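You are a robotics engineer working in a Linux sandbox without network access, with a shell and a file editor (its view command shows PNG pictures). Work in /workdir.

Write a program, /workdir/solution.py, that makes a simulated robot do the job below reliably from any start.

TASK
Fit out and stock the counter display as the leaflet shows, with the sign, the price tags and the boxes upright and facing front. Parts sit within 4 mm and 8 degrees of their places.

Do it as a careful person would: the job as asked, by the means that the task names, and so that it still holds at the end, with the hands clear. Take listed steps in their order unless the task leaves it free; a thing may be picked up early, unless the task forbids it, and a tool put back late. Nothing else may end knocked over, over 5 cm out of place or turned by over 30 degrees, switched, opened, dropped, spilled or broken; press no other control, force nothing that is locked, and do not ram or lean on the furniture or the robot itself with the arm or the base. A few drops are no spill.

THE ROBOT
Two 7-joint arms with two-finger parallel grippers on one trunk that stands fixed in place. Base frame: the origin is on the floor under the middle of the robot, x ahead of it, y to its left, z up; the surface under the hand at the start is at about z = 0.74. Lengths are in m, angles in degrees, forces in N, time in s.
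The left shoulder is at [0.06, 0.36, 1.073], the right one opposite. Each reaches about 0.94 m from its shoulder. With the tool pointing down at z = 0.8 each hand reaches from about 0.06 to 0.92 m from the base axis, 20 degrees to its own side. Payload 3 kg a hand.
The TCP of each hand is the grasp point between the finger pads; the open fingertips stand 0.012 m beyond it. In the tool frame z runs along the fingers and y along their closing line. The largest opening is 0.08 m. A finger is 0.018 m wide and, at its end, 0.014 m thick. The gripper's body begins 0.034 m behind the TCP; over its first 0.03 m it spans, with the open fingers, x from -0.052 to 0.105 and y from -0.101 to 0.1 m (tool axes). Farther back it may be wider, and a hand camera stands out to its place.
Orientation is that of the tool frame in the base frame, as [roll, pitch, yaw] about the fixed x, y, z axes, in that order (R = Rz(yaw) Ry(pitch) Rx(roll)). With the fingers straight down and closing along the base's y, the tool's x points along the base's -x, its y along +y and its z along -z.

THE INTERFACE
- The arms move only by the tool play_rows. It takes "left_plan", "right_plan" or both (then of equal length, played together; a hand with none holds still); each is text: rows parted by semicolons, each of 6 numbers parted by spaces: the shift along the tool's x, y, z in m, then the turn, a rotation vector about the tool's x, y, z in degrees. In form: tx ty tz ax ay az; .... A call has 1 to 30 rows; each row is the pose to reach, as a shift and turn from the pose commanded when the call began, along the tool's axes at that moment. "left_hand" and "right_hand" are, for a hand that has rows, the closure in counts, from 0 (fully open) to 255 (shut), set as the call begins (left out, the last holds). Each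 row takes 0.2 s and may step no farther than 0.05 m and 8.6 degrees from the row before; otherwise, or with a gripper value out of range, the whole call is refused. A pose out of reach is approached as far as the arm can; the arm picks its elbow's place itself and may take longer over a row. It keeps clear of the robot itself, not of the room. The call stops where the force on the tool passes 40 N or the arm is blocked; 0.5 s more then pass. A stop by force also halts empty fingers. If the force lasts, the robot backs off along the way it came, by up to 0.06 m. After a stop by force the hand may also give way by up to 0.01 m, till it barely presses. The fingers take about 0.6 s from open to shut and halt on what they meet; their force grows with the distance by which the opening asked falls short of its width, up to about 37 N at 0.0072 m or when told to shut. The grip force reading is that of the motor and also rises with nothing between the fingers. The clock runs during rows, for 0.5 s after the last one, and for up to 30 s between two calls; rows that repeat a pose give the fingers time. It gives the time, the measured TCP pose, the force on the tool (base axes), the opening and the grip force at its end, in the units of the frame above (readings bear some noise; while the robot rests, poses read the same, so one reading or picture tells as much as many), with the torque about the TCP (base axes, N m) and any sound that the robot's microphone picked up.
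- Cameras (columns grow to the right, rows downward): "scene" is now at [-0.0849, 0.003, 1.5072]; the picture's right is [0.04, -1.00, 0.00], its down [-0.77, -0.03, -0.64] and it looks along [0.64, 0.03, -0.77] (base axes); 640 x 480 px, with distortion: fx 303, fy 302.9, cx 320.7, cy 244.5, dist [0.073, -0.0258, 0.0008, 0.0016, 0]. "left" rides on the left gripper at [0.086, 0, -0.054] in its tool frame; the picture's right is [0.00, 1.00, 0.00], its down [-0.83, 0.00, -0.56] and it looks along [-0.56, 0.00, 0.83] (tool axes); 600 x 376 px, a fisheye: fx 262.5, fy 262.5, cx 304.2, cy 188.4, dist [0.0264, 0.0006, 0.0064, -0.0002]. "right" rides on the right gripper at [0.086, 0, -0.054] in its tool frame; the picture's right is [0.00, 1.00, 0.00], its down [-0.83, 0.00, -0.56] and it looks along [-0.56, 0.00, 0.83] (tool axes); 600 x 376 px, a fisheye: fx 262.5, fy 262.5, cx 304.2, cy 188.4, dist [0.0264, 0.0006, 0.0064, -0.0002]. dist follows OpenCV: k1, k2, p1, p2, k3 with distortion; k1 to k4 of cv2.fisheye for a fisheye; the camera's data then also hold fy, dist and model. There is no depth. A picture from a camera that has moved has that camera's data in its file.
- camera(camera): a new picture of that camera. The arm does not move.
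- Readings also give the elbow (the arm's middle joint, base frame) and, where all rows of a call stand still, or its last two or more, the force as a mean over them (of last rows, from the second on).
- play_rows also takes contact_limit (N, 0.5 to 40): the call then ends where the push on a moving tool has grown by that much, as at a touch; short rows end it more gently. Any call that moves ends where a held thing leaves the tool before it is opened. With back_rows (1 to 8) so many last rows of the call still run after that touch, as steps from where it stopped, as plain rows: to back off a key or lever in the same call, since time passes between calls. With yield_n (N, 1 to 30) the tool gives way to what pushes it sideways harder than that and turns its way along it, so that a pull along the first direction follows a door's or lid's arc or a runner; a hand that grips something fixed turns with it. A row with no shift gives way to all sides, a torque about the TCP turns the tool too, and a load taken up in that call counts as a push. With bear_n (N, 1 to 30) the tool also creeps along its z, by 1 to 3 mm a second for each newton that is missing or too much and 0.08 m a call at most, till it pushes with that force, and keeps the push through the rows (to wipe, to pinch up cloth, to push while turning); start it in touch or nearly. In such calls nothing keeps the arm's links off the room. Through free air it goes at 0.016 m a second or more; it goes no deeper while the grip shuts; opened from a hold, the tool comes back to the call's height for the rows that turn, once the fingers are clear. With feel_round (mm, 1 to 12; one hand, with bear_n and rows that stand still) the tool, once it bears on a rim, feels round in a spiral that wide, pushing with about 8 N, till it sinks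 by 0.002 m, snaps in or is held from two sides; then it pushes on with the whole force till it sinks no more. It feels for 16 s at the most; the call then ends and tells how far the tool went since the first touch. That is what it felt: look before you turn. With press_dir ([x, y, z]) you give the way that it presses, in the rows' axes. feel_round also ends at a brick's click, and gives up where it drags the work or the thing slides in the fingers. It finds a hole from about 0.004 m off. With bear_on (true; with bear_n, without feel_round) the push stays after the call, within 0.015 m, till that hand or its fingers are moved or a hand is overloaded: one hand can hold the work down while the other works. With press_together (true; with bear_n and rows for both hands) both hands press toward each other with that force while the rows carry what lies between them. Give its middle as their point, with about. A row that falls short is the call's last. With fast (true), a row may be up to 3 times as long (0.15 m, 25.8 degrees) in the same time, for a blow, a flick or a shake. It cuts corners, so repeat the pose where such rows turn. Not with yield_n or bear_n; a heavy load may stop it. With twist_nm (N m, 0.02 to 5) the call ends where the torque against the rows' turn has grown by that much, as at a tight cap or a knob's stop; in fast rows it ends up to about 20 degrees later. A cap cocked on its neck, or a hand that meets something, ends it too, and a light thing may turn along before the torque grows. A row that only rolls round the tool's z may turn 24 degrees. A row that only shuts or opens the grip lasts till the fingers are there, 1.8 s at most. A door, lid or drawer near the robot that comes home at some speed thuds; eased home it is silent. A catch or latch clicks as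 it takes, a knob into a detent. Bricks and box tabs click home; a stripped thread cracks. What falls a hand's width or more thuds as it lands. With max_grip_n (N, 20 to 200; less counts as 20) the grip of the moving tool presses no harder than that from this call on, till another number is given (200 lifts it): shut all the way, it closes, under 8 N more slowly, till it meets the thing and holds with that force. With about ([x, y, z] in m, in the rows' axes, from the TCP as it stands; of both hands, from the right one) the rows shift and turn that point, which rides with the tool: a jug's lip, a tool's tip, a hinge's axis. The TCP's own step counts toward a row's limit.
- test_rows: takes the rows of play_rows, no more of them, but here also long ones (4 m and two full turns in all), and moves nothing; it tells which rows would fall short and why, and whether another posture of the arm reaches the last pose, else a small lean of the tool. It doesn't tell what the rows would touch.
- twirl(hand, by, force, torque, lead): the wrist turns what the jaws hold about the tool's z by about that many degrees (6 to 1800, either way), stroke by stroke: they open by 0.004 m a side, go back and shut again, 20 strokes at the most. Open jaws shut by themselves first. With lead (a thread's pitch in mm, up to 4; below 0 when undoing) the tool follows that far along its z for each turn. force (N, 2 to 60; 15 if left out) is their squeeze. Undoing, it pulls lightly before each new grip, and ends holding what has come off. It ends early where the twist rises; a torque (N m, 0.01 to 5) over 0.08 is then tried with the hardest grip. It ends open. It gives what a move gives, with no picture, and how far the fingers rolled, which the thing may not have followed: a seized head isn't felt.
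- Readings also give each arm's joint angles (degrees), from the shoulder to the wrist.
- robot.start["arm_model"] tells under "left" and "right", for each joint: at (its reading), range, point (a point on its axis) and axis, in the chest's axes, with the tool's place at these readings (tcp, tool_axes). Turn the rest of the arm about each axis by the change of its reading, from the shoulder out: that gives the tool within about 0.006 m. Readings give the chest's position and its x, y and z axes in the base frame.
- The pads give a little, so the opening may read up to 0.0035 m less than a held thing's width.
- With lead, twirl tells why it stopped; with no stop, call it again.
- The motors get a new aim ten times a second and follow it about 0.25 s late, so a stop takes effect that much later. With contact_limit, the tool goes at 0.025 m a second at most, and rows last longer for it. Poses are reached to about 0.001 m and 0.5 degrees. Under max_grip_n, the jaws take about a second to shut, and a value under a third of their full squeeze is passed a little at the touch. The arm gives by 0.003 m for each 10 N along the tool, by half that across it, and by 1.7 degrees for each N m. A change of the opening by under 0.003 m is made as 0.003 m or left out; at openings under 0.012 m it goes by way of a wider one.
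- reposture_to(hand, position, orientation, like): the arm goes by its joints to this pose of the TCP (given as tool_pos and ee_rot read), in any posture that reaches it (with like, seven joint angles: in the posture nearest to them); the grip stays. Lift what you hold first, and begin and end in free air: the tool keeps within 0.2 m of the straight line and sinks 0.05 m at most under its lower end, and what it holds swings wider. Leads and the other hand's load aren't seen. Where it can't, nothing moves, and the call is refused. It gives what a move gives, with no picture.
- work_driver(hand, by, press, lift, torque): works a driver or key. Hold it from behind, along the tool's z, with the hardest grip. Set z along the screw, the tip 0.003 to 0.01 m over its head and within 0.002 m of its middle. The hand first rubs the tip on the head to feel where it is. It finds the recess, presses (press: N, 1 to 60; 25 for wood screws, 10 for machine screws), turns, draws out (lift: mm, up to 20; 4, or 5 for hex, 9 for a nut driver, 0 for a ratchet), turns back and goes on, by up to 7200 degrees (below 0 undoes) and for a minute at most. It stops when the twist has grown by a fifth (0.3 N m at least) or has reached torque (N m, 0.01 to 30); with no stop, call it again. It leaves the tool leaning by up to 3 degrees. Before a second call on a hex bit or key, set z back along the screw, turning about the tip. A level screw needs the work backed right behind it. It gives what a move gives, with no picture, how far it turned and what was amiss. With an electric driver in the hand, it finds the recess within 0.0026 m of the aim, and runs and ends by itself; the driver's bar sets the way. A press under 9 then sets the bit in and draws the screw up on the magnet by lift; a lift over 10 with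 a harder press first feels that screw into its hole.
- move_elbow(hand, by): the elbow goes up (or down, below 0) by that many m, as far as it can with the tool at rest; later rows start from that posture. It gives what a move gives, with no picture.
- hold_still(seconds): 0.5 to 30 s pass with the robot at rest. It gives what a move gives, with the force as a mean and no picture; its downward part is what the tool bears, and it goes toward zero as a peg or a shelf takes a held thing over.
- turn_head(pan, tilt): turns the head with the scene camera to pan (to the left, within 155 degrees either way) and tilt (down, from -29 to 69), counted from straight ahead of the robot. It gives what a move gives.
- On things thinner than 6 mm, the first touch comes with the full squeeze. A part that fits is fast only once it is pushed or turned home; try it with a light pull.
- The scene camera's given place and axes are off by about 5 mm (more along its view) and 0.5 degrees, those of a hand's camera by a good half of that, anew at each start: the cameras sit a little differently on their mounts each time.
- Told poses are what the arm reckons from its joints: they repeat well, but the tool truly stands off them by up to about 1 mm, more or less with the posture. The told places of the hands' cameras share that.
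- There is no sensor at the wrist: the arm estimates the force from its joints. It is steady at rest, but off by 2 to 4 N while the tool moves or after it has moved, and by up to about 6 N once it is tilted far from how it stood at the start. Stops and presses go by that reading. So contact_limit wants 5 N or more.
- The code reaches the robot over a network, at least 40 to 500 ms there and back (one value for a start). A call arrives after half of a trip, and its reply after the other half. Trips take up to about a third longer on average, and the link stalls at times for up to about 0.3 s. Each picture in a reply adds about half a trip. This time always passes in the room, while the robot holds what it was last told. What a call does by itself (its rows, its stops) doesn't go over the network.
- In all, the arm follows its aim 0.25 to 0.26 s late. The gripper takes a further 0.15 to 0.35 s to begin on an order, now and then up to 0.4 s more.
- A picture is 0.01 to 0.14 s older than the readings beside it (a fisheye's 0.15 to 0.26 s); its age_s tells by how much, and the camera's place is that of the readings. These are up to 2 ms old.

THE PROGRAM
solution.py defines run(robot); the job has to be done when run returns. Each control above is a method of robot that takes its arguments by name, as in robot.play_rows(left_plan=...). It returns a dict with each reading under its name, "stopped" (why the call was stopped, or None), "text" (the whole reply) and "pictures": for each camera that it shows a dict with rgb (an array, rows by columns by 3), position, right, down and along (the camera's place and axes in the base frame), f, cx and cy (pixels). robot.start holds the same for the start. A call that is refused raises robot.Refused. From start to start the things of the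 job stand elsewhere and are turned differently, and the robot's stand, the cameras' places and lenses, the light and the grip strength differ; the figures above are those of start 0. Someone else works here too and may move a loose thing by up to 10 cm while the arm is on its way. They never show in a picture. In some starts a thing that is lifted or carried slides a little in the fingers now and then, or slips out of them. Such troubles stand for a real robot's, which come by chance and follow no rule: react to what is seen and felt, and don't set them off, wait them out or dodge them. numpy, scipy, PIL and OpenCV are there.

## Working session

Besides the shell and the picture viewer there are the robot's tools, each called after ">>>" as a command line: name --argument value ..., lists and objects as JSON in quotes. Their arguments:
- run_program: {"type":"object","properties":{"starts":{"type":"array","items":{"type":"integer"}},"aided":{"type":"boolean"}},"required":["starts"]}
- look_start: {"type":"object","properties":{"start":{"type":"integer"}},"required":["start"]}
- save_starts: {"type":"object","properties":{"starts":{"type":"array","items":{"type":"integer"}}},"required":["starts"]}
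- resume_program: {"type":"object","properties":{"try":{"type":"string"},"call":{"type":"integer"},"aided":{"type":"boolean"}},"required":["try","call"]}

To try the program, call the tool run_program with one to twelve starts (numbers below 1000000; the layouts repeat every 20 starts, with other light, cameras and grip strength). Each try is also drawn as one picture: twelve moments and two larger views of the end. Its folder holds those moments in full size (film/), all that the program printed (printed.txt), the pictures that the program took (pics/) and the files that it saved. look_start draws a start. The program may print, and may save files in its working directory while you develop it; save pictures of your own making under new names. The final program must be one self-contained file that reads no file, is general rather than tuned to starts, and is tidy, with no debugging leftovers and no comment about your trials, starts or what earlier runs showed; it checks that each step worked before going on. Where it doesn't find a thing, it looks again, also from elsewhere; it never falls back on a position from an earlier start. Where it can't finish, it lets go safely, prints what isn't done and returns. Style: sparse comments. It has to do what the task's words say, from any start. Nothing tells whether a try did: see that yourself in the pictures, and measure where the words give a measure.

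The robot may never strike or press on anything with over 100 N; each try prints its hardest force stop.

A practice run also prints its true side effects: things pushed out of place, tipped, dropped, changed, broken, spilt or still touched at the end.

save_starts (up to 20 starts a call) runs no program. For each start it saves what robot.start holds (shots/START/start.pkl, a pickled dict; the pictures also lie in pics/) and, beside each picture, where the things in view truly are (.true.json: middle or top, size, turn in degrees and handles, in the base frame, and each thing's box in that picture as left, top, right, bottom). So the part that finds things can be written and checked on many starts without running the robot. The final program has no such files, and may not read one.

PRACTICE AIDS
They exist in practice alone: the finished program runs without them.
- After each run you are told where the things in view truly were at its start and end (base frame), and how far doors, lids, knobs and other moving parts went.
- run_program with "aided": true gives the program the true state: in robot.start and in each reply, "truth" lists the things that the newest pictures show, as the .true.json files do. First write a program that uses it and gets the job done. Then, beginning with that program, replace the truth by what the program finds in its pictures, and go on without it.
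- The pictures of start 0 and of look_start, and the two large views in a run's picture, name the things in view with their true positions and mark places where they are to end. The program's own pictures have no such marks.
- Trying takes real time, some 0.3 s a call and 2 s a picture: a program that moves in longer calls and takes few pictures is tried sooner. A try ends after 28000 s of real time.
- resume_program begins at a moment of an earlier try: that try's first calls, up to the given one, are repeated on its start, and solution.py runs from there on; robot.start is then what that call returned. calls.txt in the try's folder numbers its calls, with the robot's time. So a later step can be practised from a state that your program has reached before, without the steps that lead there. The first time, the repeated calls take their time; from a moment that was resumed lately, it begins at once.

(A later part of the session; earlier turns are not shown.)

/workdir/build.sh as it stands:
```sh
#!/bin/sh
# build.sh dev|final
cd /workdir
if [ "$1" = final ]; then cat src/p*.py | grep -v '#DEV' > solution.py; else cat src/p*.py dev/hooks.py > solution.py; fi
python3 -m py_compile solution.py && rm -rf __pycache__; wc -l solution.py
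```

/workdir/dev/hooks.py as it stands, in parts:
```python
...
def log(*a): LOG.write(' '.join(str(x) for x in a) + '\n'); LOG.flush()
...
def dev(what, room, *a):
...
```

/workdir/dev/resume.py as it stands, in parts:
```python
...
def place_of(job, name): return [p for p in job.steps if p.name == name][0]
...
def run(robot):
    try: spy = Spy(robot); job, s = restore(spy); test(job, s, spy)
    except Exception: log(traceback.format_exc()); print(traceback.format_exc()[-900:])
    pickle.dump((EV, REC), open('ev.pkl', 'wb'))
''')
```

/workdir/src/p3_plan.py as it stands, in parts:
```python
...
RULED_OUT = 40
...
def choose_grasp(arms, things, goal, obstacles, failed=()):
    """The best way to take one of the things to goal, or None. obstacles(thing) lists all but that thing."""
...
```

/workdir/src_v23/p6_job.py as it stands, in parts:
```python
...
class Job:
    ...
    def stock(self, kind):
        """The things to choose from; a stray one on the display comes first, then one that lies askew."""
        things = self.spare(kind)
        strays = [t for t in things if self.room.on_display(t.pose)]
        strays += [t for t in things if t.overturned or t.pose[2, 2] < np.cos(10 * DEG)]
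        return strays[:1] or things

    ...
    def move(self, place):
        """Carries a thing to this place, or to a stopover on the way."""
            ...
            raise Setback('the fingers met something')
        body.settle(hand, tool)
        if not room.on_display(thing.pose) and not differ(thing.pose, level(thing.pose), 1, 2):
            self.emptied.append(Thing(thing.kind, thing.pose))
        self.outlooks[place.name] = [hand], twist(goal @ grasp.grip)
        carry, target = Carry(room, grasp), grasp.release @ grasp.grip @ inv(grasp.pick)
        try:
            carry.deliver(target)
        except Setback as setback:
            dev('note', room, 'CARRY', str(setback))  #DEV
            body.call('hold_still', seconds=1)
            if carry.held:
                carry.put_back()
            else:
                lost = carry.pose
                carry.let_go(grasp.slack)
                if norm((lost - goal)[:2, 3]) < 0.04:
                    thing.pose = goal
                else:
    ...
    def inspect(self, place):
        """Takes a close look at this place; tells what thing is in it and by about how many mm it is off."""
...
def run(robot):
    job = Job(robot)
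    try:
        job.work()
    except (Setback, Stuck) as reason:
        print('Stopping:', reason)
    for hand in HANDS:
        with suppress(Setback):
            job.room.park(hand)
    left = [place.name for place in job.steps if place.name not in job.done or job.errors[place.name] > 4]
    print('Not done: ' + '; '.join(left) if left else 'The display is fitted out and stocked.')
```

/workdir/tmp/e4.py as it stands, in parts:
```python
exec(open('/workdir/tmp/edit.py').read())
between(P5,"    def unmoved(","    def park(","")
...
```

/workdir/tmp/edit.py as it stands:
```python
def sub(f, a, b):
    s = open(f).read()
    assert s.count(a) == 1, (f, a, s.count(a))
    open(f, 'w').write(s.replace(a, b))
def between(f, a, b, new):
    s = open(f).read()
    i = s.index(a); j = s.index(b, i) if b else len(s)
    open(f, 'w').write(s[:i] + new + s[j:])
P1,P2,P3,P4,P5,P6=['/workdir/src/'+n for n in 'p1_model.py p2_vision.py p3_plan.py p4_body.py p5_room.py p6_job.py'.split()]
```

```bash
cd /workdir && cat src/p2_vision.py
```

```text
# ---------------------------------------------------------------- pictures

def ramp(x, zero, one):
    return np.clip((x - zero) / (one - zero), 0, 1)


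def white_point(rgb):
    """The colour of the bright grey surfaces in a picture."""
    px = rgb[::3, ::3].reshape(-1, 3).astype(float)
    px = px[(px.max(1) > 60) & (px.max(1) < 245)]
    tint = np.ones(3)
    for limit in (0.35, 0.2, 0.12):
        q = px / tint
        grey = px[1 - q.min(1) / q.max(1) < limit]
        if len(grey) < 50:
            return np.full(3, 170.0)
        grey = grey[grey.sum(1) >= np.median(grey.sum(1))]
        tint = np.median(grey / grey.mean(1, keepdims=True), 0)
    return tint * np.percentile(grey.mean(1), 70)


# Hue from and to in degrees, and the saturations at which the colour begins and is sure.
HUES = {'red': (-15, 20, 0.25, 0.42), 'orange': (27, 41.5, 0.72, 0.85), 'yellow': (41, 60, 0.3, 0.45),
        'green': (72, 165, 0.22, 0.38), 'blue': (200, 245, 0.25, 0.42), 'wood': (22, 40, 0.18, 0.32)}


class View:
    """A picture with its camera."""

    def __init__(self, picture, mount=np.eye(4), white=None, hand=None, opening=None):
        self.hand, self.opening = hand, opening
        u, _, v = np.linalg.svd(np.array([picture['right'], picture['down'], picture['along']], float).T)
        self.told = frame(picture['position'], u @ v)
        self.pose, self.tool = self.told @ mount, self.told @ inv(CAMERA)
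        self.focal = np.array([picture['f'], picture.get('fy', picture['f'])])
        self.centre = np.array([picture['cx'], picture['cy']])
        self.dist = np.array(picture['dist'], float)
        self.fisheye = picture['model'] == 'fisheye'
        self.white = white_point(picture['rgb']) if white is None else white
        self.rgb = cv2.GaussianBlur((picture['rgb'] / self.white).astype(np.float32), (0, 0), 0.6)
        self.hsv = cv2.cvtColor(self.rgb, cv2.COLOR_RGB2HSV)
        self.masks = {}
        self.usable = np.zeros(self.rgb.shape[:2], np.uint8)
        self.usable[3:-3, 3:-3] = 1
        if self.fisheye:
            rows, cols = np.indices(self.usable.shape)
            self.usable[np.hypot(cols - self.centre[0], rows - self.centre[1]) > 1.06 * self.focal[0]] = 0
        self.in_frame = self.usable.copy()
        if hand:
            self.cover(placed(self.tool, fingers(opening) + PALM))

    @property
    def eye(self):
        return self.pose[:3, 3]

    def project(self, P):
        q = (P - self.eye) @ self.pose[:3, :3]
        k = self.dist
        if self.fisheye:
            r = np.hypot(q[..., 0], q[..., 1]) + 1e-12
            t = np.arctan2(r, q[..., 2])
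            xy = q[..., :2] * (t * np.polyval([*k[::-1], 1], np.minimum(t * t, 2.5)) / r)[..., None]
        else:
            x, y = np.moveaxis(q[..., :2] / np.maximum(q[..., 2:], 1e-3), -1, 0)
            r2 = np.minimum(x * x + y * y, 2.5)
            grow = np.polyval([k[4], k[1], k[0], 1], r2)
            xy = np.stack([x * grow + 2 * k[2] * x * y + k[3] * (r2 + 2 * x * x),
                           y * grow + 2 * k[3] * x * y + k[2] * (r2 + 2 * y * y)], -1)
        return xy * self.focal + self.centre

    def cover(self, solids, margin=2.5 * MM):
        """Marks the pixels that these solids fill as unusable."""
        corners = np.array(list(product((-1, 0, 1), repeat=3)))
        for s in solids:
            size = s.half + margin
            pieces = int(size.max() / 0.008) + 1
            along = np.eye(3)[size.argmax()] * size / pieces
            for k in range(1 - pieces, pieces, 2):
                uv = self.project(apply(s.pose, corners * (size - along * (pieces - 1)) + k * along))
                cv2.fillConvexPoly(self.usable, cv2.convexHull(uv.clip(-2000, 2000).round().astype(np.int32)), 0)

    def sample(self, image, uv):
        return map_coordinates(image, [uv[..., 1], uv[..., 0]], order=1)

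    def colours_at(self, P):
        return [self.sample(self.rgb[..., c], self.project(P)) + 0.03 for c in range(3)]

    def shows(self, P, solids=(), mask=None):
        mask = np.float32(self.usable if mask is None else mask)
        return (self.sample(mask, self.project(P)) > 0.99) & ~hidden(P, self.eye, solids)

    def colour(self, name):
        """How surely each pixel has this colour, from 0 to 1."""
        if name not in self.masks:
            self.masks[name] = self.classify(name)
        return self.masks[name]

    def classify(self, name):
        hue, sat, value = np.moveaxis(self.hsv, -1, 0)
        if name == 'dark':
            return ramp(value / (cv2.morphologyEx(value, cv2.MORPH_CLOSE, np.ones((21, 21))) + 0.02), 0.75, 0.5)
        if name == 'print':
            return ramp(cv2.blur(abs(value - cv2.blur(value, (3, 3))), (5, 5)), 0.006, 0.016)
        if name == 'text':
            return np.minimum(4 * cv2.blur(self.colour('dark') * ramp(sat, 0.35, 0.2), (9, 9)), 1)
        if name in ('white', 'silver'):
            return np.maximum(ramp(sat, 0.27, 0.15) * ramp(value, 0.25, 0.4), self.colour('blue'))
        first, last, faint, strong = HUES[name]
        hue = (hue + 60) % 360 - 60
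        found = ramp(hue, first - 2, first + 2) * ramp(hue, last + 2, last - 2) * ramp(sat, faint, strong)
        if name == 'wood':
            found = found * ramp(sat, 0.88, 0.78)
        return found * ramp(value, 0.08, 0.16)


def hidden(P, eye, solids):
    """Which of the points lie behind one of the solids."""
    out = np.zeros(len(P), bool)
    for s in solids:
        back = inv(s.pose)
        p, half = apply(back, P), s.half - 0.4 * MM
        d = apply(back, eye) - p + 1e-12
        a, b = (-half - p) / d, (half - p) / d
        enter, leave = np.minimum(a, b).max(1).clip(0, 1), np.maximum(a, b).min(1).clip(0, 1)
        hit = enter < leave
        if s.round:
            t = np.clip(-(p * d)[:, 1:].sum(1) / (d * d)[:, 1:].sum(1), enter, leave)
            hit &= norm((p + t[:, None] * d)[:, 1:], axis=1) < half[1]
        out |= hit
    return out


# ---------------------------------------------------------------- fitting models to edges

def outline(solid, eye, creases=()):
    """Points on a solid's outline and on its creases along these axes, with their tangents and outward normals."""
    e, half, axes = apply(inv(solid.pose), eye), solid.half, np.eye(3)
    step = max(norm(np.maximum(abs(e) - half, 0)) / 70, 0.7 * MM)
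    parts = []

    def line(middle, axis, normal):
        n = max(int(2 * half[axis] / step), 2)
        along = np.linspace(-1, 1, n) * max(half[axis] - 0.6 * step, 0.2 * half[axis])
        parts.append([middle + np.outer(along, axes[axis]), np.tile(axes[axis], (n, 1)), np.tile(normal, (n, 1))])

    def radial(angle):
        return np.stack([0 * angle, np.cos(angle), np.sin(angle)], -1)

    if solid.round:
        facing, span = np.arctan2(e[2], e[1]), np.arccos(min(half[1] / norm(e[1:]), 1))
        out = radial(np.arange(-np.pi, np.pi, step / half[1]))
        for s in (-1, 1):
            line(half[1] * radial(facing + s * span), 0, radial(facing + s * span))
            rim = s * (half[0] - BEVEL) * axes[0] + (half[1] - BEVEL) * out
            outward, endward = ((e - rim) * out).sum(1), s * (e - rim)[:, 0]
            if 0 <= endward[0] < 0.3 * norm(e[1:]):  # an end face seen at a graze is too dim to count
                endward[:] = -1e-6
            normal = unit(abs(endward)[:, None] * out + abs(outward)[:, None] * s * axes[0])
            parts.append([x[outward * endward < 0] for x in (rim + BEVEL * normal, np.cross(axes[0], out), normal)])
    else:
        for a, sb, sc in product(range(3), (-1, 1), (-1, 1)):
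            b, c = (a + 1) % 3, (a + 2) % 3
            faces = int(sb * e[b] > half[b]) + int(sc * e[c] > half[c])
            normal = sb * axes[b] + sc * axes[c]
            if faces == 1 or (faces == 2 and a in creases):
                line(normal * half, a, normal)
    if not parts:
        return np.zeros((3, 0, 3))
    P, tangent, normal = (np.concatenate(x) for x in zip(*parts))
    return apply(solid.pose, P), tangent @ solid.pose[:3, :3].T, normal @ solid.pose[:3, :3].T


# Model points; the pixels they move outward per metre; the pixels to the edge found; its weight.
Edges = namedtuple('Edges', 'P slope miss weight')


def find_edges(view, solids, blockers, reach, style, creases=(), mask=None):
    """Seeks the solids' outline within reach pixels. The style is 'dark', 'light' or the solids' colour."""
    P, tangent, normal = (np.concatenate(x) for x in zip(*[outline(s, view.eye, creases) for s in solids]))
    # A white plate's top may merge with what lies behind it, but never with the duller faces under it.
    lit = (style == 'white') & (normal[:, 2] > 0.5) & (P[:, 2] < view.eye[2] - 0.05)
    normal[lit, 2] = 0
    uv = view.project(P)
    jac = np.stack([(view.project(P + 1e-5 * a) - uv) / 1e-5 for a in np.eye(3)], -1)
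    along = np.einsum('nij,nj->ni', jac, tangent)
    across = unit(along)[:, ::-1] * [1, -1]
    slope = np.einsum('ni,nij->nj', across, jac)
    side = np.where((slope * normal).sum(1, keepdims=True) < 0, -1, 1)
    keep = view.shows(P, blockers, mask) & (norm(along, axis=1) > 0.3 * norm(slope, axis=1))
    P, uv, lit, across, slope = P[keep], uv[keep], lit[keep], (across * side)[keep], (slope * side)[keep]
    if not len(P):
        return Edges(P, slope, np.zeros(0), np.zeros(0))

    s = np.arange(-reach - 1.5, reach + 1.51, 0.25)
    probes = uv[:, None] + s[:, None] * across[:, None]
    r, g, b = (gaussian_filter1d(view.sample(view.rgb[..., c], probes), 2, order=1) * 4 for c in range(3))
    light, trust = (r + g + b) / 3, np.ones(r.shape)
    if style in ('dark', 'light'):
        strength = light if style == 'dark' else abs(light)
    else:
        strength = np.sqrt((r - g) ** 2 + ((r + g) / 2 - b) ** 2 + (0.6 * light) ** 2)
        trust = ramp(gaussian_filter1d(view.sample(view.colour(style), probes), 5, order=1) * 4, 0.08, 0.02)
        trust[lit] *= light[lit] < 0
    left, mid, right = strength[:, 4:-6], strength[:, 5:-5], strength[:, 6:-4]
    peaks = np.where((mid >= left) & (mid > right), mid * trust[:, 5:-5], 0)
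    best = np.arange(len(P)), (peaks * np.exp(-0.5 * (s[5:-5] / reach) ** 2)).argmax(1)
    bend = np.minimum(left[best] - 2 * mid[best] + right[best], -1e-9)
    miss = s[5:-5][best[1]] + 0.25 * np.clip(0.5 * (left[best] - right[best]) / bend, -1, 1)
    return Edges(P, slope, miss, ramp(peaks[best], 0.015, 0.06))


def leverage(edges, T):
    """How the edge points move in the picture with a small shift and turn of frame T."""
    return np.c_[edges.slope @ T[:3, :3], np.cross(edges.P - T[:3, 3], edges.slope) @ T[:3, :3]]


def robust_step(J, miss, weight, sigma, drift, scale):
    """A Gauss-Newton step that heeds the prior, from which the values have drifted so far."""
    step = np.zeros(len(sigma))
    for width in (3 * scale, 1.5 * scale, scale, scale):
        w = weight / (1 + ((miss - J @ step) / width) ** 2) ** 2 / 1.5 ** 2
        H = J.T @ (J * w[:, None]) + np.diag(sigma ** -2.0)
        step = np.linalg.solve(H, J.T @ (w * miss) - drift / sigma ** 2)
    return step


def spread(x, y, z, roll, pitch, yaw):
    return np.maximum([x * MM, y * MM, z * MM, roll * DEG, pitch * DEG, yaw * DEG], 1e-6)


# The pose; the share of the visible outline that met an edge; how many points did; that share at the ends.
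Fit = namedtuple('Fit', 'pose support count ends')


def fit_pose(edges_at, start, sigma, reaches):
    pose, sigma, fringe = start, np.r_[sigma, 0.4], 0.0
    for reach in reaches:
        edges = edges_at(pose, reach)
        J = np.c_[leverage(edges, pose), np.ones(len(edges.P))]
        drift = np.r_[offset(start, pose), 0]
        step = robust_step(J, edges.miss, edges.weight, sigma, drift, reach / 2.5)
        pose, fringe = pose @ nudge(step), step[6]
    met = (abs(edges.miss - J @ step) < 1.0) & (edges.weight > 0.3)
    ends = abs(unit(edges.slope) @ pose[:3, 0]) > 0.4
    return Fit(pose, met.sum() / max(len(met), 1), met.sum(), (met[ends].sum() + 1) / (ends.sum() + 1))


def join(edge_sets):
    return Edges(*(np.concatenate(x) for x in zip(*edge_sets)))


def fit_thing(views, thing, blockers, sigma, reaches=(5, 4, 3, 2, 2)):
    creases = {BOX: (0, 1, 2), TAGS['white']: (0,)}.get(thing.kind, ())

    def edges_at(pose, reach):
        solid = thing.solid._replace(pose=pose)
        return join([find_edges(v, [solid], blockers, reach, thing.kind.colour, creases) for v in views])
    return fit_pose(edges_at, thing.pose, sigma, reaches)


def refit(views, thing, blockers, sigma, starts):
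    """The best of the fits from the thing's pose and from the other starts, which are given in its frame."""
    fits = [fit_thing(views, Thing(thing.kind, thing.pose @ T), blockers, sigma) for T in (np.eye(4), *starts)]
    return max(fits, key=lambda fit: fit.support + 0.01 * (fit is fits[0]))


def display_edges(view, pose, blockers, reach):
    blockers = placed(pose, DISPLAY) + blockers
    return join([find_edges(view, placed(pose, HOLDERS + BASE), blockers, reach, 'dark'),
                 find_edges(view, placed(pose, TIERS + WALLS), blockers, reach, 'light')])


def fit_display(view, pose, blockers, focus):
    """The display's pose in this picture, judged mostly by its edges near the point focus."""
    def edges_at(T, reach):
        edges = display_edges(view, T, blockers, reach)
        return edges._replace(weight=edges.weight * (1 + 5 * ramp(norm(edges.P - focus, axis=1), 0.09, 0.04)))
    return fit_pose(edges_at, pose, spread(1.5, 1.5, 0.4, 0, 0, 0.2), (5, 3, 2, 1.5))


def pad_edges(view, tool, reach):
    return find_edges(view, placed(tool, pads(view.opening)), [], reach, 'dark', mask=view.in_frame)


def rough_mount(views):
    """About how far a hand camera is shifted on its mount, judged by the finger pads alone."""
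    def match(view, d):
        view.pose = view.told @ frame(d)
        edges = pad_edges(view, view.tool, 4)
        return np.mean(edges.weight * ramp(abs(edges.miss), 4, 0))
    return max(RANDOM.normal(size=(200, 3)) * [3, 3, 4] * MM, key=lambda d: sum(match(view, d) for view in views))


def calibrate(views, pose, blockers):
    """Fits the display's pose and the hand cameras' mounts to the display's and the finger pads' edges."""
    sigma = np.r_[spread(30, 30, 0.2, 0, 0, 5), np.tile(spread(2.5, 2.5, 4, 0.3, 0.3, 0.3), 2),
                  np.full(3 * len(views), 0.5 * MM), 0.4]
    x = np.zeros(len(sigma))
    x[6:9], x[12:15] = (rough_mount([view for view in views if view.hand == hand]) for hand in HANDS)
    for reach in (10, 7, 5, 3, 2, 1.5, 1.5):
        rows, found = [], []
        for n, view in enumerate(views):
            m, own = 6 + 6 * HANDS.index(view.hand), 18 + 3 * n
            view.pose = frame(x[own:own + 3]) @ view.told @ nudge(x[m:m + 6])
            seen = display_edges(view, pose @ nudge(x), blockers, reach)
            tips = pad_edges(view, frame(x[own:own + 3]) @ view.tool, min(1.5 * reach, 5))
            edges, k = join([seen, tips]), len(seen.P)
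            J = np.zeros((len(edges.P), len(x)))
            J[:, m:m + 6], J[:, -1] = -leverage(edges, view.pose), 1
            J[:k, :6], J[:k, own:own + 3] = leverage(seen, pose @ nudge(x)), -seen.slope
            rows.append(J)
            found.append(edges)
        J, edges = np.concatenate(rows), join(found)
        step = robust_step(J, edges.miss, edges.weight, sigma, x, reach / 2.5)
        x[:-1] += step[:-1]
    met = (abs(edges.miss - J @ step) < 1.0) & (edges.weight > 0.3)
    mounts = {hand: nudge(x[6 + 6 * i:]) for i, hand in enumerate(HANDS)}
    return Fit(pose @ nudge(x), met.mean(), met.sum(), 1), mounts


# ---------------------------------------------------------------- prints and held things

def detail(image, blur):
    return cv2.GaussianBlur(image, (0, 0), blur) - cv2.GaussianBlur(image, (0, 0), 2.5 * blur)


def faces_backward(view, plate, blockers):
    """Whether the picture shows that the plate's printed front is on its +y side."""
    a, b, c = np.array(plate.kind.half) / MM
    eye = apply(inv(plate.pose), view.eye)
    face = apply(plate.pose, grid(np.linspace(-0.7, 0.7, 40) * a, [np.sign(eye[1]) * b], np.linspace(-0.2, 0.65, 20) * c))
    if abs(eye[1]) - b * MM < 0.15 * norm(eye) or view.shows(face, blockers).mean() < 0.9:
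        return False
    red, green, blue = (layer.reshape(40, -1) for layer in view.colours_at(face))
    printed = abs(detail(np.log(red + green + (3 if plate.kind == SIGN else 1) * blue), 0.8)).mean()
    return printed > 0.022 if eye[1] > 0 else printed < 0.013


STRIPE = np.array(list(product(np.linspace(-0.7, 0.7, 30), [-1], np.linspace(0.55, 0.85, 6)))) * BOX.half


def stripe_seen(view, pose, blockers):
    """Whether a box at this pose shows the teal stripe along the top of its front: 1, -1, or 0 if out of sight."""
    eye, band = apply(inv(pose), view.eye), apply(pose, STRIPE)
    if -eye[1] - BOX.half[1] < 0.25 * norm(eye) or view.shows(band, blockers).mean() < 0.9:
        return 0
    red, green, _ = view.colours_at(band)
    return np.sign(np.median(green / red) - 0.96)


def fit_held_plate(view, kind, grip, sigma):
    """Fits a plate that is seen edge-on between the fingers; its sides tell only its sideways place."""
    hand, side = placed(view.tool, fingers(view.opening) + PALM), view.tool[:3, 1]

    def edges_at(T, reach):
        edges = find_edges(view, [Thing(kind, T @ inv(grip)).solid], hand, reach, kind.colour, mask=view.in_frame)
        across = abs(unit(edges.slope) @ side) > 0.7
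        slope = np.where(across[:, None], np.outer(edges.slope @ side, side), edges.slope)
        return edges._replace(slope=slope, weight=edges.weight * np.where(across, 0.3, 1))
    return inv(fit_pose(edges_at, view.tool, sigma, (14, 9, 5, 3, 2)).pose @ inv(grip)) @ view.tool


def slide(before, after, kind, grip):
    """How a held box or roll has moved in the tool's frame between two pictures, and how well its print matched."""
    a, b, c = np.array(kind.half) / MM
    ends = grid((-a, a), *[np.arange(-0.8 * b, 0.8 * b, 1.2)] * 2)
    top = grid(np.arange(3 - a, a - 3, 1.2), np.arange(-0.65 * b, 0.65 * b, 1.2), [c])
    if kind.form == 'roll':
        top[:, 2] = np.sqrt(top[:, 2] ** 2 - top[:, 1] ** 2)
    held = Thing(kind, inv(grip) @ turn('x', np.arctan2(grip[1, 2], -grip[2, 2]) / DEG))
    P = apply(held.pose, np.r_[ends[norm(ends[:, 1:], axis=1) < 0.8 * b * MM], top])
    P = P[before.shows(apply(before.tool, P), placed(before.tool, [held.solid])) & (P[:, 0] > -0.015)]

    def print_at(view, blur, Q):
        red, green, blue = np.moveaxis(view.rgb.clip(0.03, 1.1), -1, 0)
        layers = np.log(red + green + blue), 3 * (red - green) / (red + green + blue)
        uv = view.project(apply(view.tool, Q))
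        return np.concatenate([view.sample(np.tanh(4 * detail(layer, blur)), uv) for layer in layers], -1)

    best = np.array([0, 4, 0])
    for blur, count, size in ((6, 2500, 1), (4, 1000, 0.6), (3, 400, 0.25), (1.5, 300, 0.1), (1.5, 200, 0.03)):
        interest = abs(print_at(before, blur, P)).reshape(2, -1).sum(0) + 0.05
        Q = P[RANDOM.choice(len(P), 400, p=interest / interest.sum())]
        X = np.r_[[best, 0 * best], best + RANDOM.normal(size=(count, 3)) * size * [5, 7, 5]]
        moves = np.array([nudge([x * MM, 0, z * MM, 0, pitch * DEG, 0]) for x, z, pitch in X])
        match = unit(print_at(after, blur, Q @ moves[:, :3, :3].transpose(0, 2, 1) + moves[:, None, :3, 3]))
        match = match @ unit(print_at(before, blur, Q))
        k = (match - norm(X * [0.03, 0.012, 0.01], axis=1)).argmax()
        best = X[k]
    return moves[k], match[k]


# ---------------------------------------------------------------- searching by colour

def sweep(view, probes, centre, extent, cell, yaws):
    """Scores level poses about centre by probes of (image, points that should be lit in it); best first."""
    n = int(extent / cell)
    pad = int(max(norm(points[:, :2], axis=1).max() for _, points in probes) / cell) + 1
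    ticks = np.arange(-n - pad, n + pad + 1) * cell
    x, y = np.meshgrid(centre[0] + ticks, centre[1] + ticks, indexing='ij')
    score, pixels = np.ones((len(yaws), 2 * n + 1, 2 * n + 1), np.float32), {}
    for image, points in probes:
        image, layers = np.float32(np.where(view.usable, image, 0.3)), {}
        for z in set(points[:, 2]):
            if z not in pixels:
                pixels[z] = view.project(np.dstack([x, y, np.full(x.shape, centre[2] + z)])).astype(np.float32)
            layers[z] = cv2.remap(image, pixels[z], None, cv2.INTER_LINEAR, borderValue=0.3)
        for plane, yaw in zip(score, yaws):
            cells = np.round(apply(turn('z', yaw), points)[:, :2] / cell).astype(int) + pad
            total = np.zeros_like(plane)
            for (i, j), z in zip(cells, points[:, 2]):
                total += layers[z][i:i + 2 * n + 1, j:j + 2 * n + 1]
            plane *= total / len(points)
    score = np.array([cv2.GaussianBlur(plane, (0, 0), 0.7) for plane in score])
    best, which, found = score.max(0), score.argmax(0), []
    x, y = x[pad:-pad, pad:-pad], y[pad:-pad, pad:-pad]
    length = norm(probes[0][1][:, :2], axis=1).max()
    while len(found) < 8 and best.max() > 0.15:
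        p = np.unravel_index(best.argmax(), best.shape)
        pose = shift(x[p], y[p], centre[2]) @ turn('z', yaws[which[p]])
        found.append((best[p], pose))
        local = abs(np.dstack([x - x[p], y - y[p]]) @ pose[:2, :2])
        best[(local[..., 0] < 1.7 * length) & (local[..., 1] < 0.035)] = 0
    return found


def grid(xs, ys, zs):
    return np.array(list(product(xs, ys, zs)), float) * MM


def both(values):
    return [s * v for v in values for s in (-1, 1)]


def spot_display(view, near=None):
    """Likely poses of the display, from its dark holders on light tiers."""
    dark = view.colour('dark')
    bars = [apply(s.pose, np.outer(np.linspace(-0.8, 0.8, 7), s.half * (s.half == s.half.max())) + s.half * [0, 0, 0.6])
            for s in HOLDERS]
    floors = [grid(both([25, 70, 120, 170, 205]), [y - 45, y - 25, y + 25, y + 45], [z]) for y, z in (LOWER, UPPER)]
    probes = [(dark, np.concatenate(bars).round(4)), (view.colour('white') * (1 - dark), np.concatenate(floors))]
    if near is None:
        return sweep(view, probes, (0.65, 0, TABLE), 0.45, 4 * MM, np.arange(0, 360, 3))
    return sweep(view, probes, near[:3, 3], 0.05, 2 * MM, heading(near) + np.arange(-6, 6.1, 1))


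def colour_probes(view, kind, gap):
    """What a thing of this kind should look like, gap mm inside and outside its outline."""
    a, b, c = np.array(kind.half) / MM
    own, along = view.colour(kind.colour), np.linspace(gap - a, a - gap, 9)
    if kind.form == 'plate':
        face = grid(along, [0], [c - 1.5 * gap, c / 2, 0])
        around = np.r_[grid(both([a + gap]), [0], [0, c / 2, c - gap]), grid(along[1::2], [0], [c + 3 * gap])]
        if kind in (SIGN, DIVIDER):
            return [(own, face), (1 - own, around)]
        wood = np.maximum(view.colour('wood'), view.colour('orange'))
        rim = np.r_[grid(along, [0], [c]), grid(both([a - 1.5]), [0], [0, c / 2])]
        board = grid(along[::2], both([16]), [-c])
        return [(cv2.dilate(own, np.ones((2, 2))), rim), (1 - wood, face), (wood, around[:6]), (np.maximum(wood, 0.4), np.r_[around[6:], board])]
    if kind.form == 'box':
        around = np.r_[grid(along[::2], both([b + 12]), [c]), grid(both([a + 2 * gap]), [-12, 0, 12], [c])]
        return [(own, grid(along, [gap - b, 0, b - gap], [c])), (1 - 0.7 * own, around)]
    inside = grid(both([15, 45, 75, a - gap] if kind == SILVER else [60, 75, a - gap]), [gap + 2 - b, 0, b - gap - 2], [8])
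    around = np.r_[grid(along[::2], both([b + gap + 3]), [0]), grid(both([a + 2 * gap]), [-10, 0, 10], [18])]
    if kind == SILVER:
        return [(own, inside), (0.6 + 0.4 * view.colour('print'), inside), (np.maximum(view.colour('wood'), 0.7 - 0.7 * own), around)]
    return [(own, inside), (1 - own, around)]


def footing(kind):
    """Height of a thing's middle in the rack or on a tray."""
    return TABLE + kind.half[2] + (10 * MM if kind.form == 'plate' else 3.8 * MM)


def spot(view, kind, centre, extent, cell):
    """Likely poses of things of this kind that stand at the height of centre, best first."""
    return sweep(view, colour_probes(view, kind, 1.5 * cell / MM), centre, extent, cell, np.arange(0, 180, 3))


def spot_fallen(views, kind, origin, ceiling):
    """Likely poses, at any tilt, of a plate that fell from origin and whose lowest point lies under ceiling."""
    a, _, c = np.array(kind.half) / MM
    row, column = np.linspace(-0.8, 0.8, 5) * a, np.linspace(-0.6, 0.6, 3) * c
    parts = (np.r_[grid(row, [0], both([c - 2])), grid(both([a - 2]), [0], column)], grid(row, [0], [-0.75 * c]),
             grid(row / 3, [0], [0.15 * c]), grid(row, [0], both([c + 6])), grid(both([a + 6]), [0], column))

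    def poses(X):
        R = turns('yxz', X[:, 3:])
        return level(origin) @ frames(X[:, :3] * MM + np.outer(abs(R[:, 2]) @ kind.half + TABLE - origin[2, 3], [0, 0, 1]), R)

    def score(view, T):
        own = np.where(view.usable, cv2.dilate(view.colour(kind.colour), np.ones((2, 2))), 0.3)
        uv = [view.project(P @ T[:, :3, :3].transpose(0, 2, 1) + T[:, None, :3, 3]) for P in parts]
        rim, foot, middle, over, beside = (view.sample(own, p).mean(1) for p in uv)
        text = view.sample(view.colour('text'), uv[2]).mean(1)
        front = (((view.eye - T[:, :3, 3]) * T[:, :3, 1]).sum(1) < 0) & (kind in TAGS.values())
        return (np.prod(0.1 + np.array([rim, foot, np.where(front, text, middle * (1 - text))]), 0)
                * np.sqrt((1.1 - over) * (1.1 - beside)))

    low, high = np.array([[-400, -400, 0, -25, -130, -70], [400, 400, (ceiling - TABLE) / MM, 25, 130, 70]])
    X = RANDOM.uniform(low, high, (60000, 6))
    X[:, [0, 1, 3, 5]] = RANDOM.normal(size=(len(X), 4)) * [35, 50, 5, 15]
    for size in (1, 0.7, 0.5, 0.3, 0.2):
        X = X[np.argsort(-np.prod([score(view, poses(X)) for view in views], 0))]
        distinct = np.unique(np.round(X[:, [0, 1, 4]] / 25), axis=0, return_index=True)[1]
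        best = X[np.sort(distinct)[:int(100 * size)]]
        X = np.repeat(best, 80, 0)
        X = np.r_[best, (X + RANDOM.normal(size=X.shape) * size * [6, 6, 5, 4, 10, 5]).clip(low, high)]
    return poses(best[:8])


def holder(thing):
    """The slotted holder round a standing plate's foot."""
    a, _, c = np.array(thing.kind.half) / MM
    return placed(thing.pose, [block(-a - 5, a + 5, -5.7, 5.7, -c - 1, (30 if thing.kind == SIGN else 15) - c)])


def spot_leaflet(view):
    """The leaflet on its stand: a leaning printed sheet, brighter than what lies behind it."""
    busy = view.colour('print')
    paper = ramp(cv2.dilate(view.hsv[..., 2], np.ones((3, 3))), 0.75, 0.95) * view.colour('white')
    sheet = grid(np.linspace(-190, 190, 9), [0], np.linspace(-120, 120, 7))
    rim, around = (np.r_[grid(np.linspace(-200, 200, 9), [0], [149 + k]), grid(both([210 + k]), [0], [0, 60, 120])]
                   for k in (-10, 22))
    probes = [(image, apply(LEAFLET.pose, P).round(3)) for image, P in ((busy, sheet), (paper, rim), (1 - busy, around))]
    return sweep(view, probes, (0.85, 0, TABLE), 0.8, 6 * MM, np.arange(-135, -44, 3))
```

```bash
cd /workdir && for r in 032_start105 033_start105 039_start117; do tail -5 runs/$r/printed.txt; echo; done
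cat > tmp/e90.py <<'EOF'
exec(open('/workdir/tmp/edit.py').read())
sub(P6, """        except Setback as setback:
            dev('note', room, 'CARRY', str(setback))  #DEV
""", """        except Exception:
            dev('note', room, 'CARRY', traceback.format_exc().strip().split('\\n')[-1])  #DEV
""")
sub(P6, """    except (Setback, Stuck) as reason:
        print('Stopping:', reason)
""", """    except Exception as reason:
        log('STOPPING', traceback.format_exc())  #DEV
        print('Stopping:', reason)
""")
EOF
python3 tmp/e90.py && ./build.sh dev && cp -r src src_v24 && cat dev/resume.py && cat tmp/x5.py
```

```text
  File "solution.py", line 1315, in recover
    self.things.remove(thing)
    ~~~~~~~~~~~~~~~~~~^^^^^^^
ValueError: list.remove(x): x not in list


                  ~~~~~~~~~^^^^^^^
  File "solution.py", line 1578, in plan
    raise Stuck(f'the {kind.name} was not found')
<run_path>.Stuck: the box was not found


    ~~~~~~~~~~~^^^^^^^^^^^^^^^^^^^^^^^^^^^^^^^^^^^^^^^^^
  File "solution.py", line 1069, in follow
    raise Setback(stopped)
<run_path>.Setback: the left arm fell short


1973 solution.py
"""python3 dev/resume.py TEST.py RUN:CALL [RUN:CALL ...] -> solution.py that goes on from those moments (practice only)"""
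import sys,base64,zlib,subprocess
exec(open('/workdir/dev/lib.py').read())
states=[]
for a in sys.argv[2:]:
    name,call=a.split(':'); call=int(call); run='/workdir/runs/'+name; n=name.split('start')[1]
    E,R=load(run+'/ev.pkl'); e=[e for e in E if e['call']<=call][-1]
    nxt=[x for x in E if x['call']>call]
    if nxt and nxt[0]['what'] in ('grasp','note','post','pre'): e=nxt[0]
    st=load(f'/workdir/shots/{n}/start.pkl'); st={k:v for k,v in st.items()}
    st['pictures']={h:{**p,'rgb':np.full((376,600,3),128,np.uint8)} for h,p in st['pictures'].items() if h!='scene'}
    rd={}
    for r in R:
        if r[0]<=call: rd.update(r[3])
    first=[x for x in E if x['what']=='grasp'][0]
    states.append(dict(start=st,t=rd['t'],reading=rd,display=e['display'],mounts=e['mounts'],whites=e['whites'],things=e['things'],first=first['things'],place=[x['place'] for x in E if x['what']=='grasp' and x['call']<=call][-1],tool=rd['left_tool_pos']+rd['right_tool_pos']))
blob=base64.b64encode(zlib.compress(pickle.dumps(states))).decode()
subprocess.run(['/workdir/build.sh','dev'])
open('/workdir/solution.py','a').write('''

import base64, zlib
STATES = pickle.loads(zlib.decompress(base64.b64decode(%r)))
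KINDS = {k.name: k for k in [DIVIDER, SIGN, BOX, GREEN, RED, SILVER, *TAGS.values()]}
def restore(robot):
    s = min(STATES, key=lambda s: abs(s['t'] - robot.start['t']) + 100 * norm(np.array(s['tool']) - (robot.start['left_tool_pos'] + robot.start['right_tool_pos'])))
    robot.start = {**s['start'], **s['reading'], **{k: v for k, v in robot.start.items() if k != 'pictures'}, 'arm_model': s['start']['arm_model'], 'chest position': s['start']['chest position'], 'chest axes': s['start']['chest axes']}
    job = Job(robot); room = job.room; job.body.mounts, job.body.whites, room.display = s['mounts'], s['whites'], s['display']
    room.things = [Thing(KINDS[k], p) for k, p in s['things']]
    room.rack = [x for k, p in s['first'] if KINDS[k].form == 'plate' for x in holder(Thing(KINDS[k], p))]
    job.emptied = [Thing(KINDS[k], p) for k, p in s['first'] if not any(norm(t.pose[:3, 3] - p[:3, 3]) < 0.01 for t in room.things)]
    for place in job.steps:
        if place.name == s['place']: break
        job.done[place.name] = min((t for t in room.things if t.kind == place.kind), key=lambda t: norm((t.pose - room.display @ place.pose)[:3, 3]))
    return job, s
def place_of(job, name): return [p for p in job.steps if p.name == name][0]
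def true_err(job, name):
    p = place_of(job, name); return vs_truth(p.kind, job.room.display @ p.pose)
'''%blob+open(sys.argv[1]).read()+'''
def run(robot):
    try: spy = Spy(robot); job, s = restore(spy); test(job, s, spy)
    except Exception: log(traceback.format_exc()); print(traceback.format_exc()[-900:])
    pickle.dump((EV, REC), open('ev.pkl', 'wb'))
''')
def test(job, s, spy):
    for name in ('silver roll, back', 'silver roll, front', 'red roll, top', 'silver roll, top'):
        job.fulfil(place_of(job, name)); log(true_err(job, name))
```

```bash
cd /workdir && grep -n 'green roll, back' -A22 runs/052_start168/log.txt | head -40
cat > tmp/x6.py <<'EOF'
_gb = grasp_bounds
def test(job, s, spy):
    global grasp_bounds, RULED_OUT
    def forced(miss):
        def gb(thing, bold):
            B = _gb(thing, True).astype(float)
            B[5] = 30.5, 31.5; B[6] = miss - 0.5, miss + 0.5
            return B
        return gb
    _plan = job.plan
    def plan(place):
        room = job.room; goal = room.display @ place.pose
        return choose_grasp(job.body.arms, job.stock(place.kind), goal, room.obstacles, job.failed), goal
    job.plan = plan
    job.errors = {}
    for name, miss in (('green roll, back', -18), ('green roll, front', -4)):
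        grasp_bounds = forced(miss)
        p = place_of(job, name)
        job.move(p); log(name, job.inspect(p)[1])
        job.done[name] = job.inspect(p)[0]
EOF
python3 dev/resume.py tmp/x6.py 052_start168:514
```

```text
204:green roll, back: l c16.7 s-62 cam+1 ln-1 rl43 rel[-11 23] t=970
205-   #517 reposture_to left [47.3, 47.9, 1.8, 70.0, -15.5, 53.1, -122.5]
206-   #518 hold_still right [-41.2, -34.4, -3.0, 139.5, -1.9, 75.0, -43.4]
207-  pre p106 #519 sup0.90 [-0.7 1.2 0.0 0.0 0.1 -0.2] e0.84 
208-  near p107 #525 sup0.75 [-0.7 0.2 -0.0 0.0 -0.0 -0.1] e1.00 
209-  gripped p108 #531 op43.3 F[-1.8 0.4 1.5]  d[0.0 0.0 0.0 0.0 -0.0 0.0]
210-  slide p109 #533 m0.97 [0.0 0.0 0.0]
211-  watch p109 #533 op43.3 F[-1.9 -0.2 -0.3]  d[0.0 0.0 0.0 0.0 -0.0 0.0]
212-  slide p110 #535 m0.92 [0.4 0.2 -4.4]
213-  watch p110 #535 op43.3 F[-3.3 -1.7 -2.1]  d[-0.1 -0.2 -5.0 0.0 4.4 -0.2]
214-  sight p110 #535 sup0.78/140 [-0.6 0.1 0.1 -0.1]
215-  down p110 #539 short1.0 F[-3.0 -0.8 -2.2]  q[28 56 -10 67 -37 71 -150]
216-  post p111 #544 sup0.68 [-2.2 -1.1 0.0 -0.0 0.0 -0.7] e1.00 
217-  note p111 #544 off [-2.1 -1.1 0.0 -0.0 0.0 -0.7] 
218-green roll, front: r c8.8 s-71 cam-1 ln0 rl42 rel[-11 12] t=1054
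219-  pre p112 #548 sup0.97 [-0.3 0.3 -0.1 -0.0 -0.2 -0.1] e0.97 
220-  near p113 #554 sup0.82 [0.2 0.1 -0.2 0.0 -0.0 -0.1] e0.94 
221-  gripped p114 #557 op43.4 F[1.8 -1.4 -1.8]  d[-0.0 -0.0 0.0 -0.0 0.0 0.0]
222-  slide p115 #559 m0.46 [-0.5 -1.7 6.1]
223-  watch p115 #559 op43.3 F[0.5 -2.6 -3.8]  d[-0.0 -0.0 0.0 -0.0 0.0 0.0]
224-  slide p116 #561 m0.23 [-2.9 2.2 -2.0]
225-  watch p116 #561 op43.4 F[2.2 2.2 -2.1]  d[-0.0 -0.0 0.0 -0.0 0.0 0.0]
226-  sight p116 #561 sup0.77/309 [0.5 -0.9 -0.1 0.1]
1973 solution.py
```

>>> resume_program --try "052_start168" --call 514 --aided true

```text
start 168: the program ran to its end; ended at 1157 s after 71 calls; force stops 0; side effects: none; picture: runs/053_start168/film.png
truly, at the start (base frame, m): counter display middle [0.723, 0.112, 0.797], turned -8.0 degrees; white price tag middle [0.355, 0.069, 0.779], turned -91.0 degrees; red price tag middle [0.358, 0.289, 0.779], turned -91.0 degrees; yellow price tag middle [0.353, -0.041, 0.779], turned -91.0 degrees; green price tag middle [0.356, 0.179, 0.779], turned -91.0 degrees; shelf divider middle [0.416, 0.298, 0.784], turned -91.0 degrees; shelf divider middle [0.411, -0.052, 0.784], turned -91.0 degrees; header sign middle [0.414, 0.123, 0.825], turned -91.0 degrees; mini cling film roll middle [0.43, 0.453, 0.767], turned 4.0 degrees; mini cling film roll middle [0.426, 0.54, 0.767], turned 0.0 degrees; mini cling film roll middle [0.422, 0.628, 0.767], turned 3.0 degrees; mini cling film box middle [0.655, 0.442, 0.766], turned 3.0 degrees; mini cling film box middle [0.652, 0.517, 0.766], turned 1.0 degrees; mini cling film box middle [0.649, 0.592, 0.766], turned 3.0 degrees; mini cling film box middle [0.645, 0.667, 0.766], turned 1.0 degrees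; snack bag roll middle [0.416, -0.204, 0.767], turned -180.0 degrees
truly, at the end (base frame, m): counter display middle [0.723, 0.112, 0.797], turned -8.0 degrees; white price tag middle [0.591, -0.017, 0.777], turned -8.0 degrees; red price tag middle [0.815, -0.049, 0.777], turned -8.0 degrees; yellow price tag middle [0.612, 0.129, 0.838], turned -8.0 degrees; green price tag middle [0.835, 0.097, 0.838], turned -8.0 degrees; shelf divider middle [0.734, 0.186, 0.859], turned -98.0 degrees; shelf divider middle [0.713, 0.039, 0.798], turned -98.0 degrees; header sign middle [0.744, 0.257, 0.9], turned -8.0 degrees; mini cling film roll middle [0.43, 0.453, 0.767], turned 4.0 degrees; mini cling film roll middle [0.426, 0.54, 0.767], turned 0.0 degrees; mini cling film roll middle [0.422, 0.628, 0.767], turned 3.0 degrees; mini cling film box middle [0.627, 0.232, 0.847], turned -8.0 degrees; mini cling film box middle [0.627, 0.232, 0.892], turned -8.0 degrees; mini cling film box middle [0.618, 0.171, 0.892], turned -8.0 degrees; mini cling film box middle [0.618, 0.171, 0.847], turned -7.0 degrees; snack bag roll middle [0.416, -0.204, 0.767], turned -180.0 degrees
```

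```bash
cd /workdir && cat runs/053_start168/log.txt; cat runs/053_start168/printed.txt
```

```text
green roll, back: l c22.2 s-63 cam+1 ln0 rl42 rel[-18 31] t=970
   #3 reposture_to left [47.3, 47.8, 1.9, 70.0, -15.4, 53.4, -122.7]
   #4 hold_still right [-41.2, -34.4, -3.0, 139.5, -1.9, 75.0, -43.4]
  pre p1 #5 sup0.88 [-0.7 1.4 0.0 -0.0 0.1 -0.4] e0.68 
  near p2 #9 sup0.75 [-1.0 0.3 0.0 0.0 -0.0 -0.1] e1.00 
  gripped p3 #15 op43.3 F[-1.5 0.3 0.9]  d[0.0 0.0 0.0 -0.0 0.0 -0.0]
  slide p4 #17 m0.98 [0.0 0.0 0.0]
  watch p4 #17 op43.3 F[-1.7 1.3 -1.7]  d[0.0 0.0 0.0 -0.0 0.0 -0.0]
  slide p5 #19 m0.92 [0.4 0.4 -4.1]
  watch p5 #19 op43.3 F[-3.8 -1.5 -2.3]  d[-0.2 -0.1 -5.0 -0.0 4.1 -0.1]
  sight p5 #19 sup0.86/160 [-0.5 0.2 0.0 -0.0]
  down p5 #23 short0.6 F[-3.0 -0.2 -0.9]  q[28 54 -9 69 -37 69 -150]
  post p6 #28 sup0.74 [-3.9 -0.7 -0.0 -0.0 -0.0 -0.4] e0.97 
   #31 reposture_to left [15.2, 40.8, -1.0, 71.0, 1.0, 68.2, 96.0]
   #32 hold_still right [-41.1, -34.4, -3.0, 139.5, -1.9, 75.0, -43.4]
  again p7 #33 sup0.79 [-3.3 0.9 0.2 0.0 0.2 -0.0] e0.96 
  note p7 #33 off [-3.3 0.9 0.2 -0.0 0.2 -0.0] 
green roll, back 3.271436889527246
   #36 reposture_to left [11.8, 33.6, -0.1, 73.6, -1.1, 57.7, -175.6]
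   #37 hold_still right [-41.1, -34.4, -3.1, 139.5, -2.0, 75.0, -43.4]
  post p8 #38 sup0.70 [-0.4 -1.3 -0.0 -0.0 -0.0 -0.6] e0.93 
  note p8 #38 off [-3.7 -0.4 0.2 -0.0 0.2 -0.6] 
green roll, front: r c15.0 s-86 cam-1 ln-1 rl36 rel[-4 31] t=1074
  pre p9 #42 sup0.98 [-0.7 0.3 -0.1 -0.0 -0.2 -0.1] e0.97 
  near p10 #48 sup0.84 [0.5 0.4 -0.1 0.0 -0.0 -0.1] e0.96 
  gripped p11 #54 op43.3 F[-1.0 -2.3 -1.0]  d[0.0 -0.0 0.0 0.0 -0.0 0.0]
  slide p12 #56 m0.43 [-0.6 -4.0 -1.1]
  watch p12 #56 op43.3 F[1.8 -0.8 -2.1]  d[0.0 -0.0 0.0 0.0 -0.0 0.0]
  slide p13 #58 m0.00 [0.4 0.5 -0.2]
  watch p13 #58 op43.3 F[1.3 0.0 -3.6]  d[0.0 -0.0 0.0 0.0 -0.0 0.0]
  sight p13 #58 sup0.91/349 [0.9 -0.5 -0.3 0.1]
  down p13 #62 short1.0 F[2.0 0.5 -2.0]  q[16 68 31 54 4 41 29]
   #66 reposture_to right [31.0, 48.2, 0.3, 67.1, 9.2, 35.5, -17.3]
   #67 hold_still right [31.0, 48.2, 0.3, 67.1, 9.1, 35.5, -17.2]
  post p14 #69 sup0.83 [-0.6 0.0 -0.2 0.0 -0.2 -0.5] e0.98 
  note p14 #69 off [-0.7 0.1 -0.2 0.0 -0.2 -0.5] 
green roll, front 0.7053211698430095
  post p15 #71 sup0.82 [-0.1 -0.1 -0.2 -0.0 -0.2 -0.2] e0.95 
  note p15 #71 off [-0.8 -0.0 -0.4 -0.0 -0.4 -0.7] 
```

```bash
cd /workdir && ./build.sh dev
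```

```text
1973 solution.py
```

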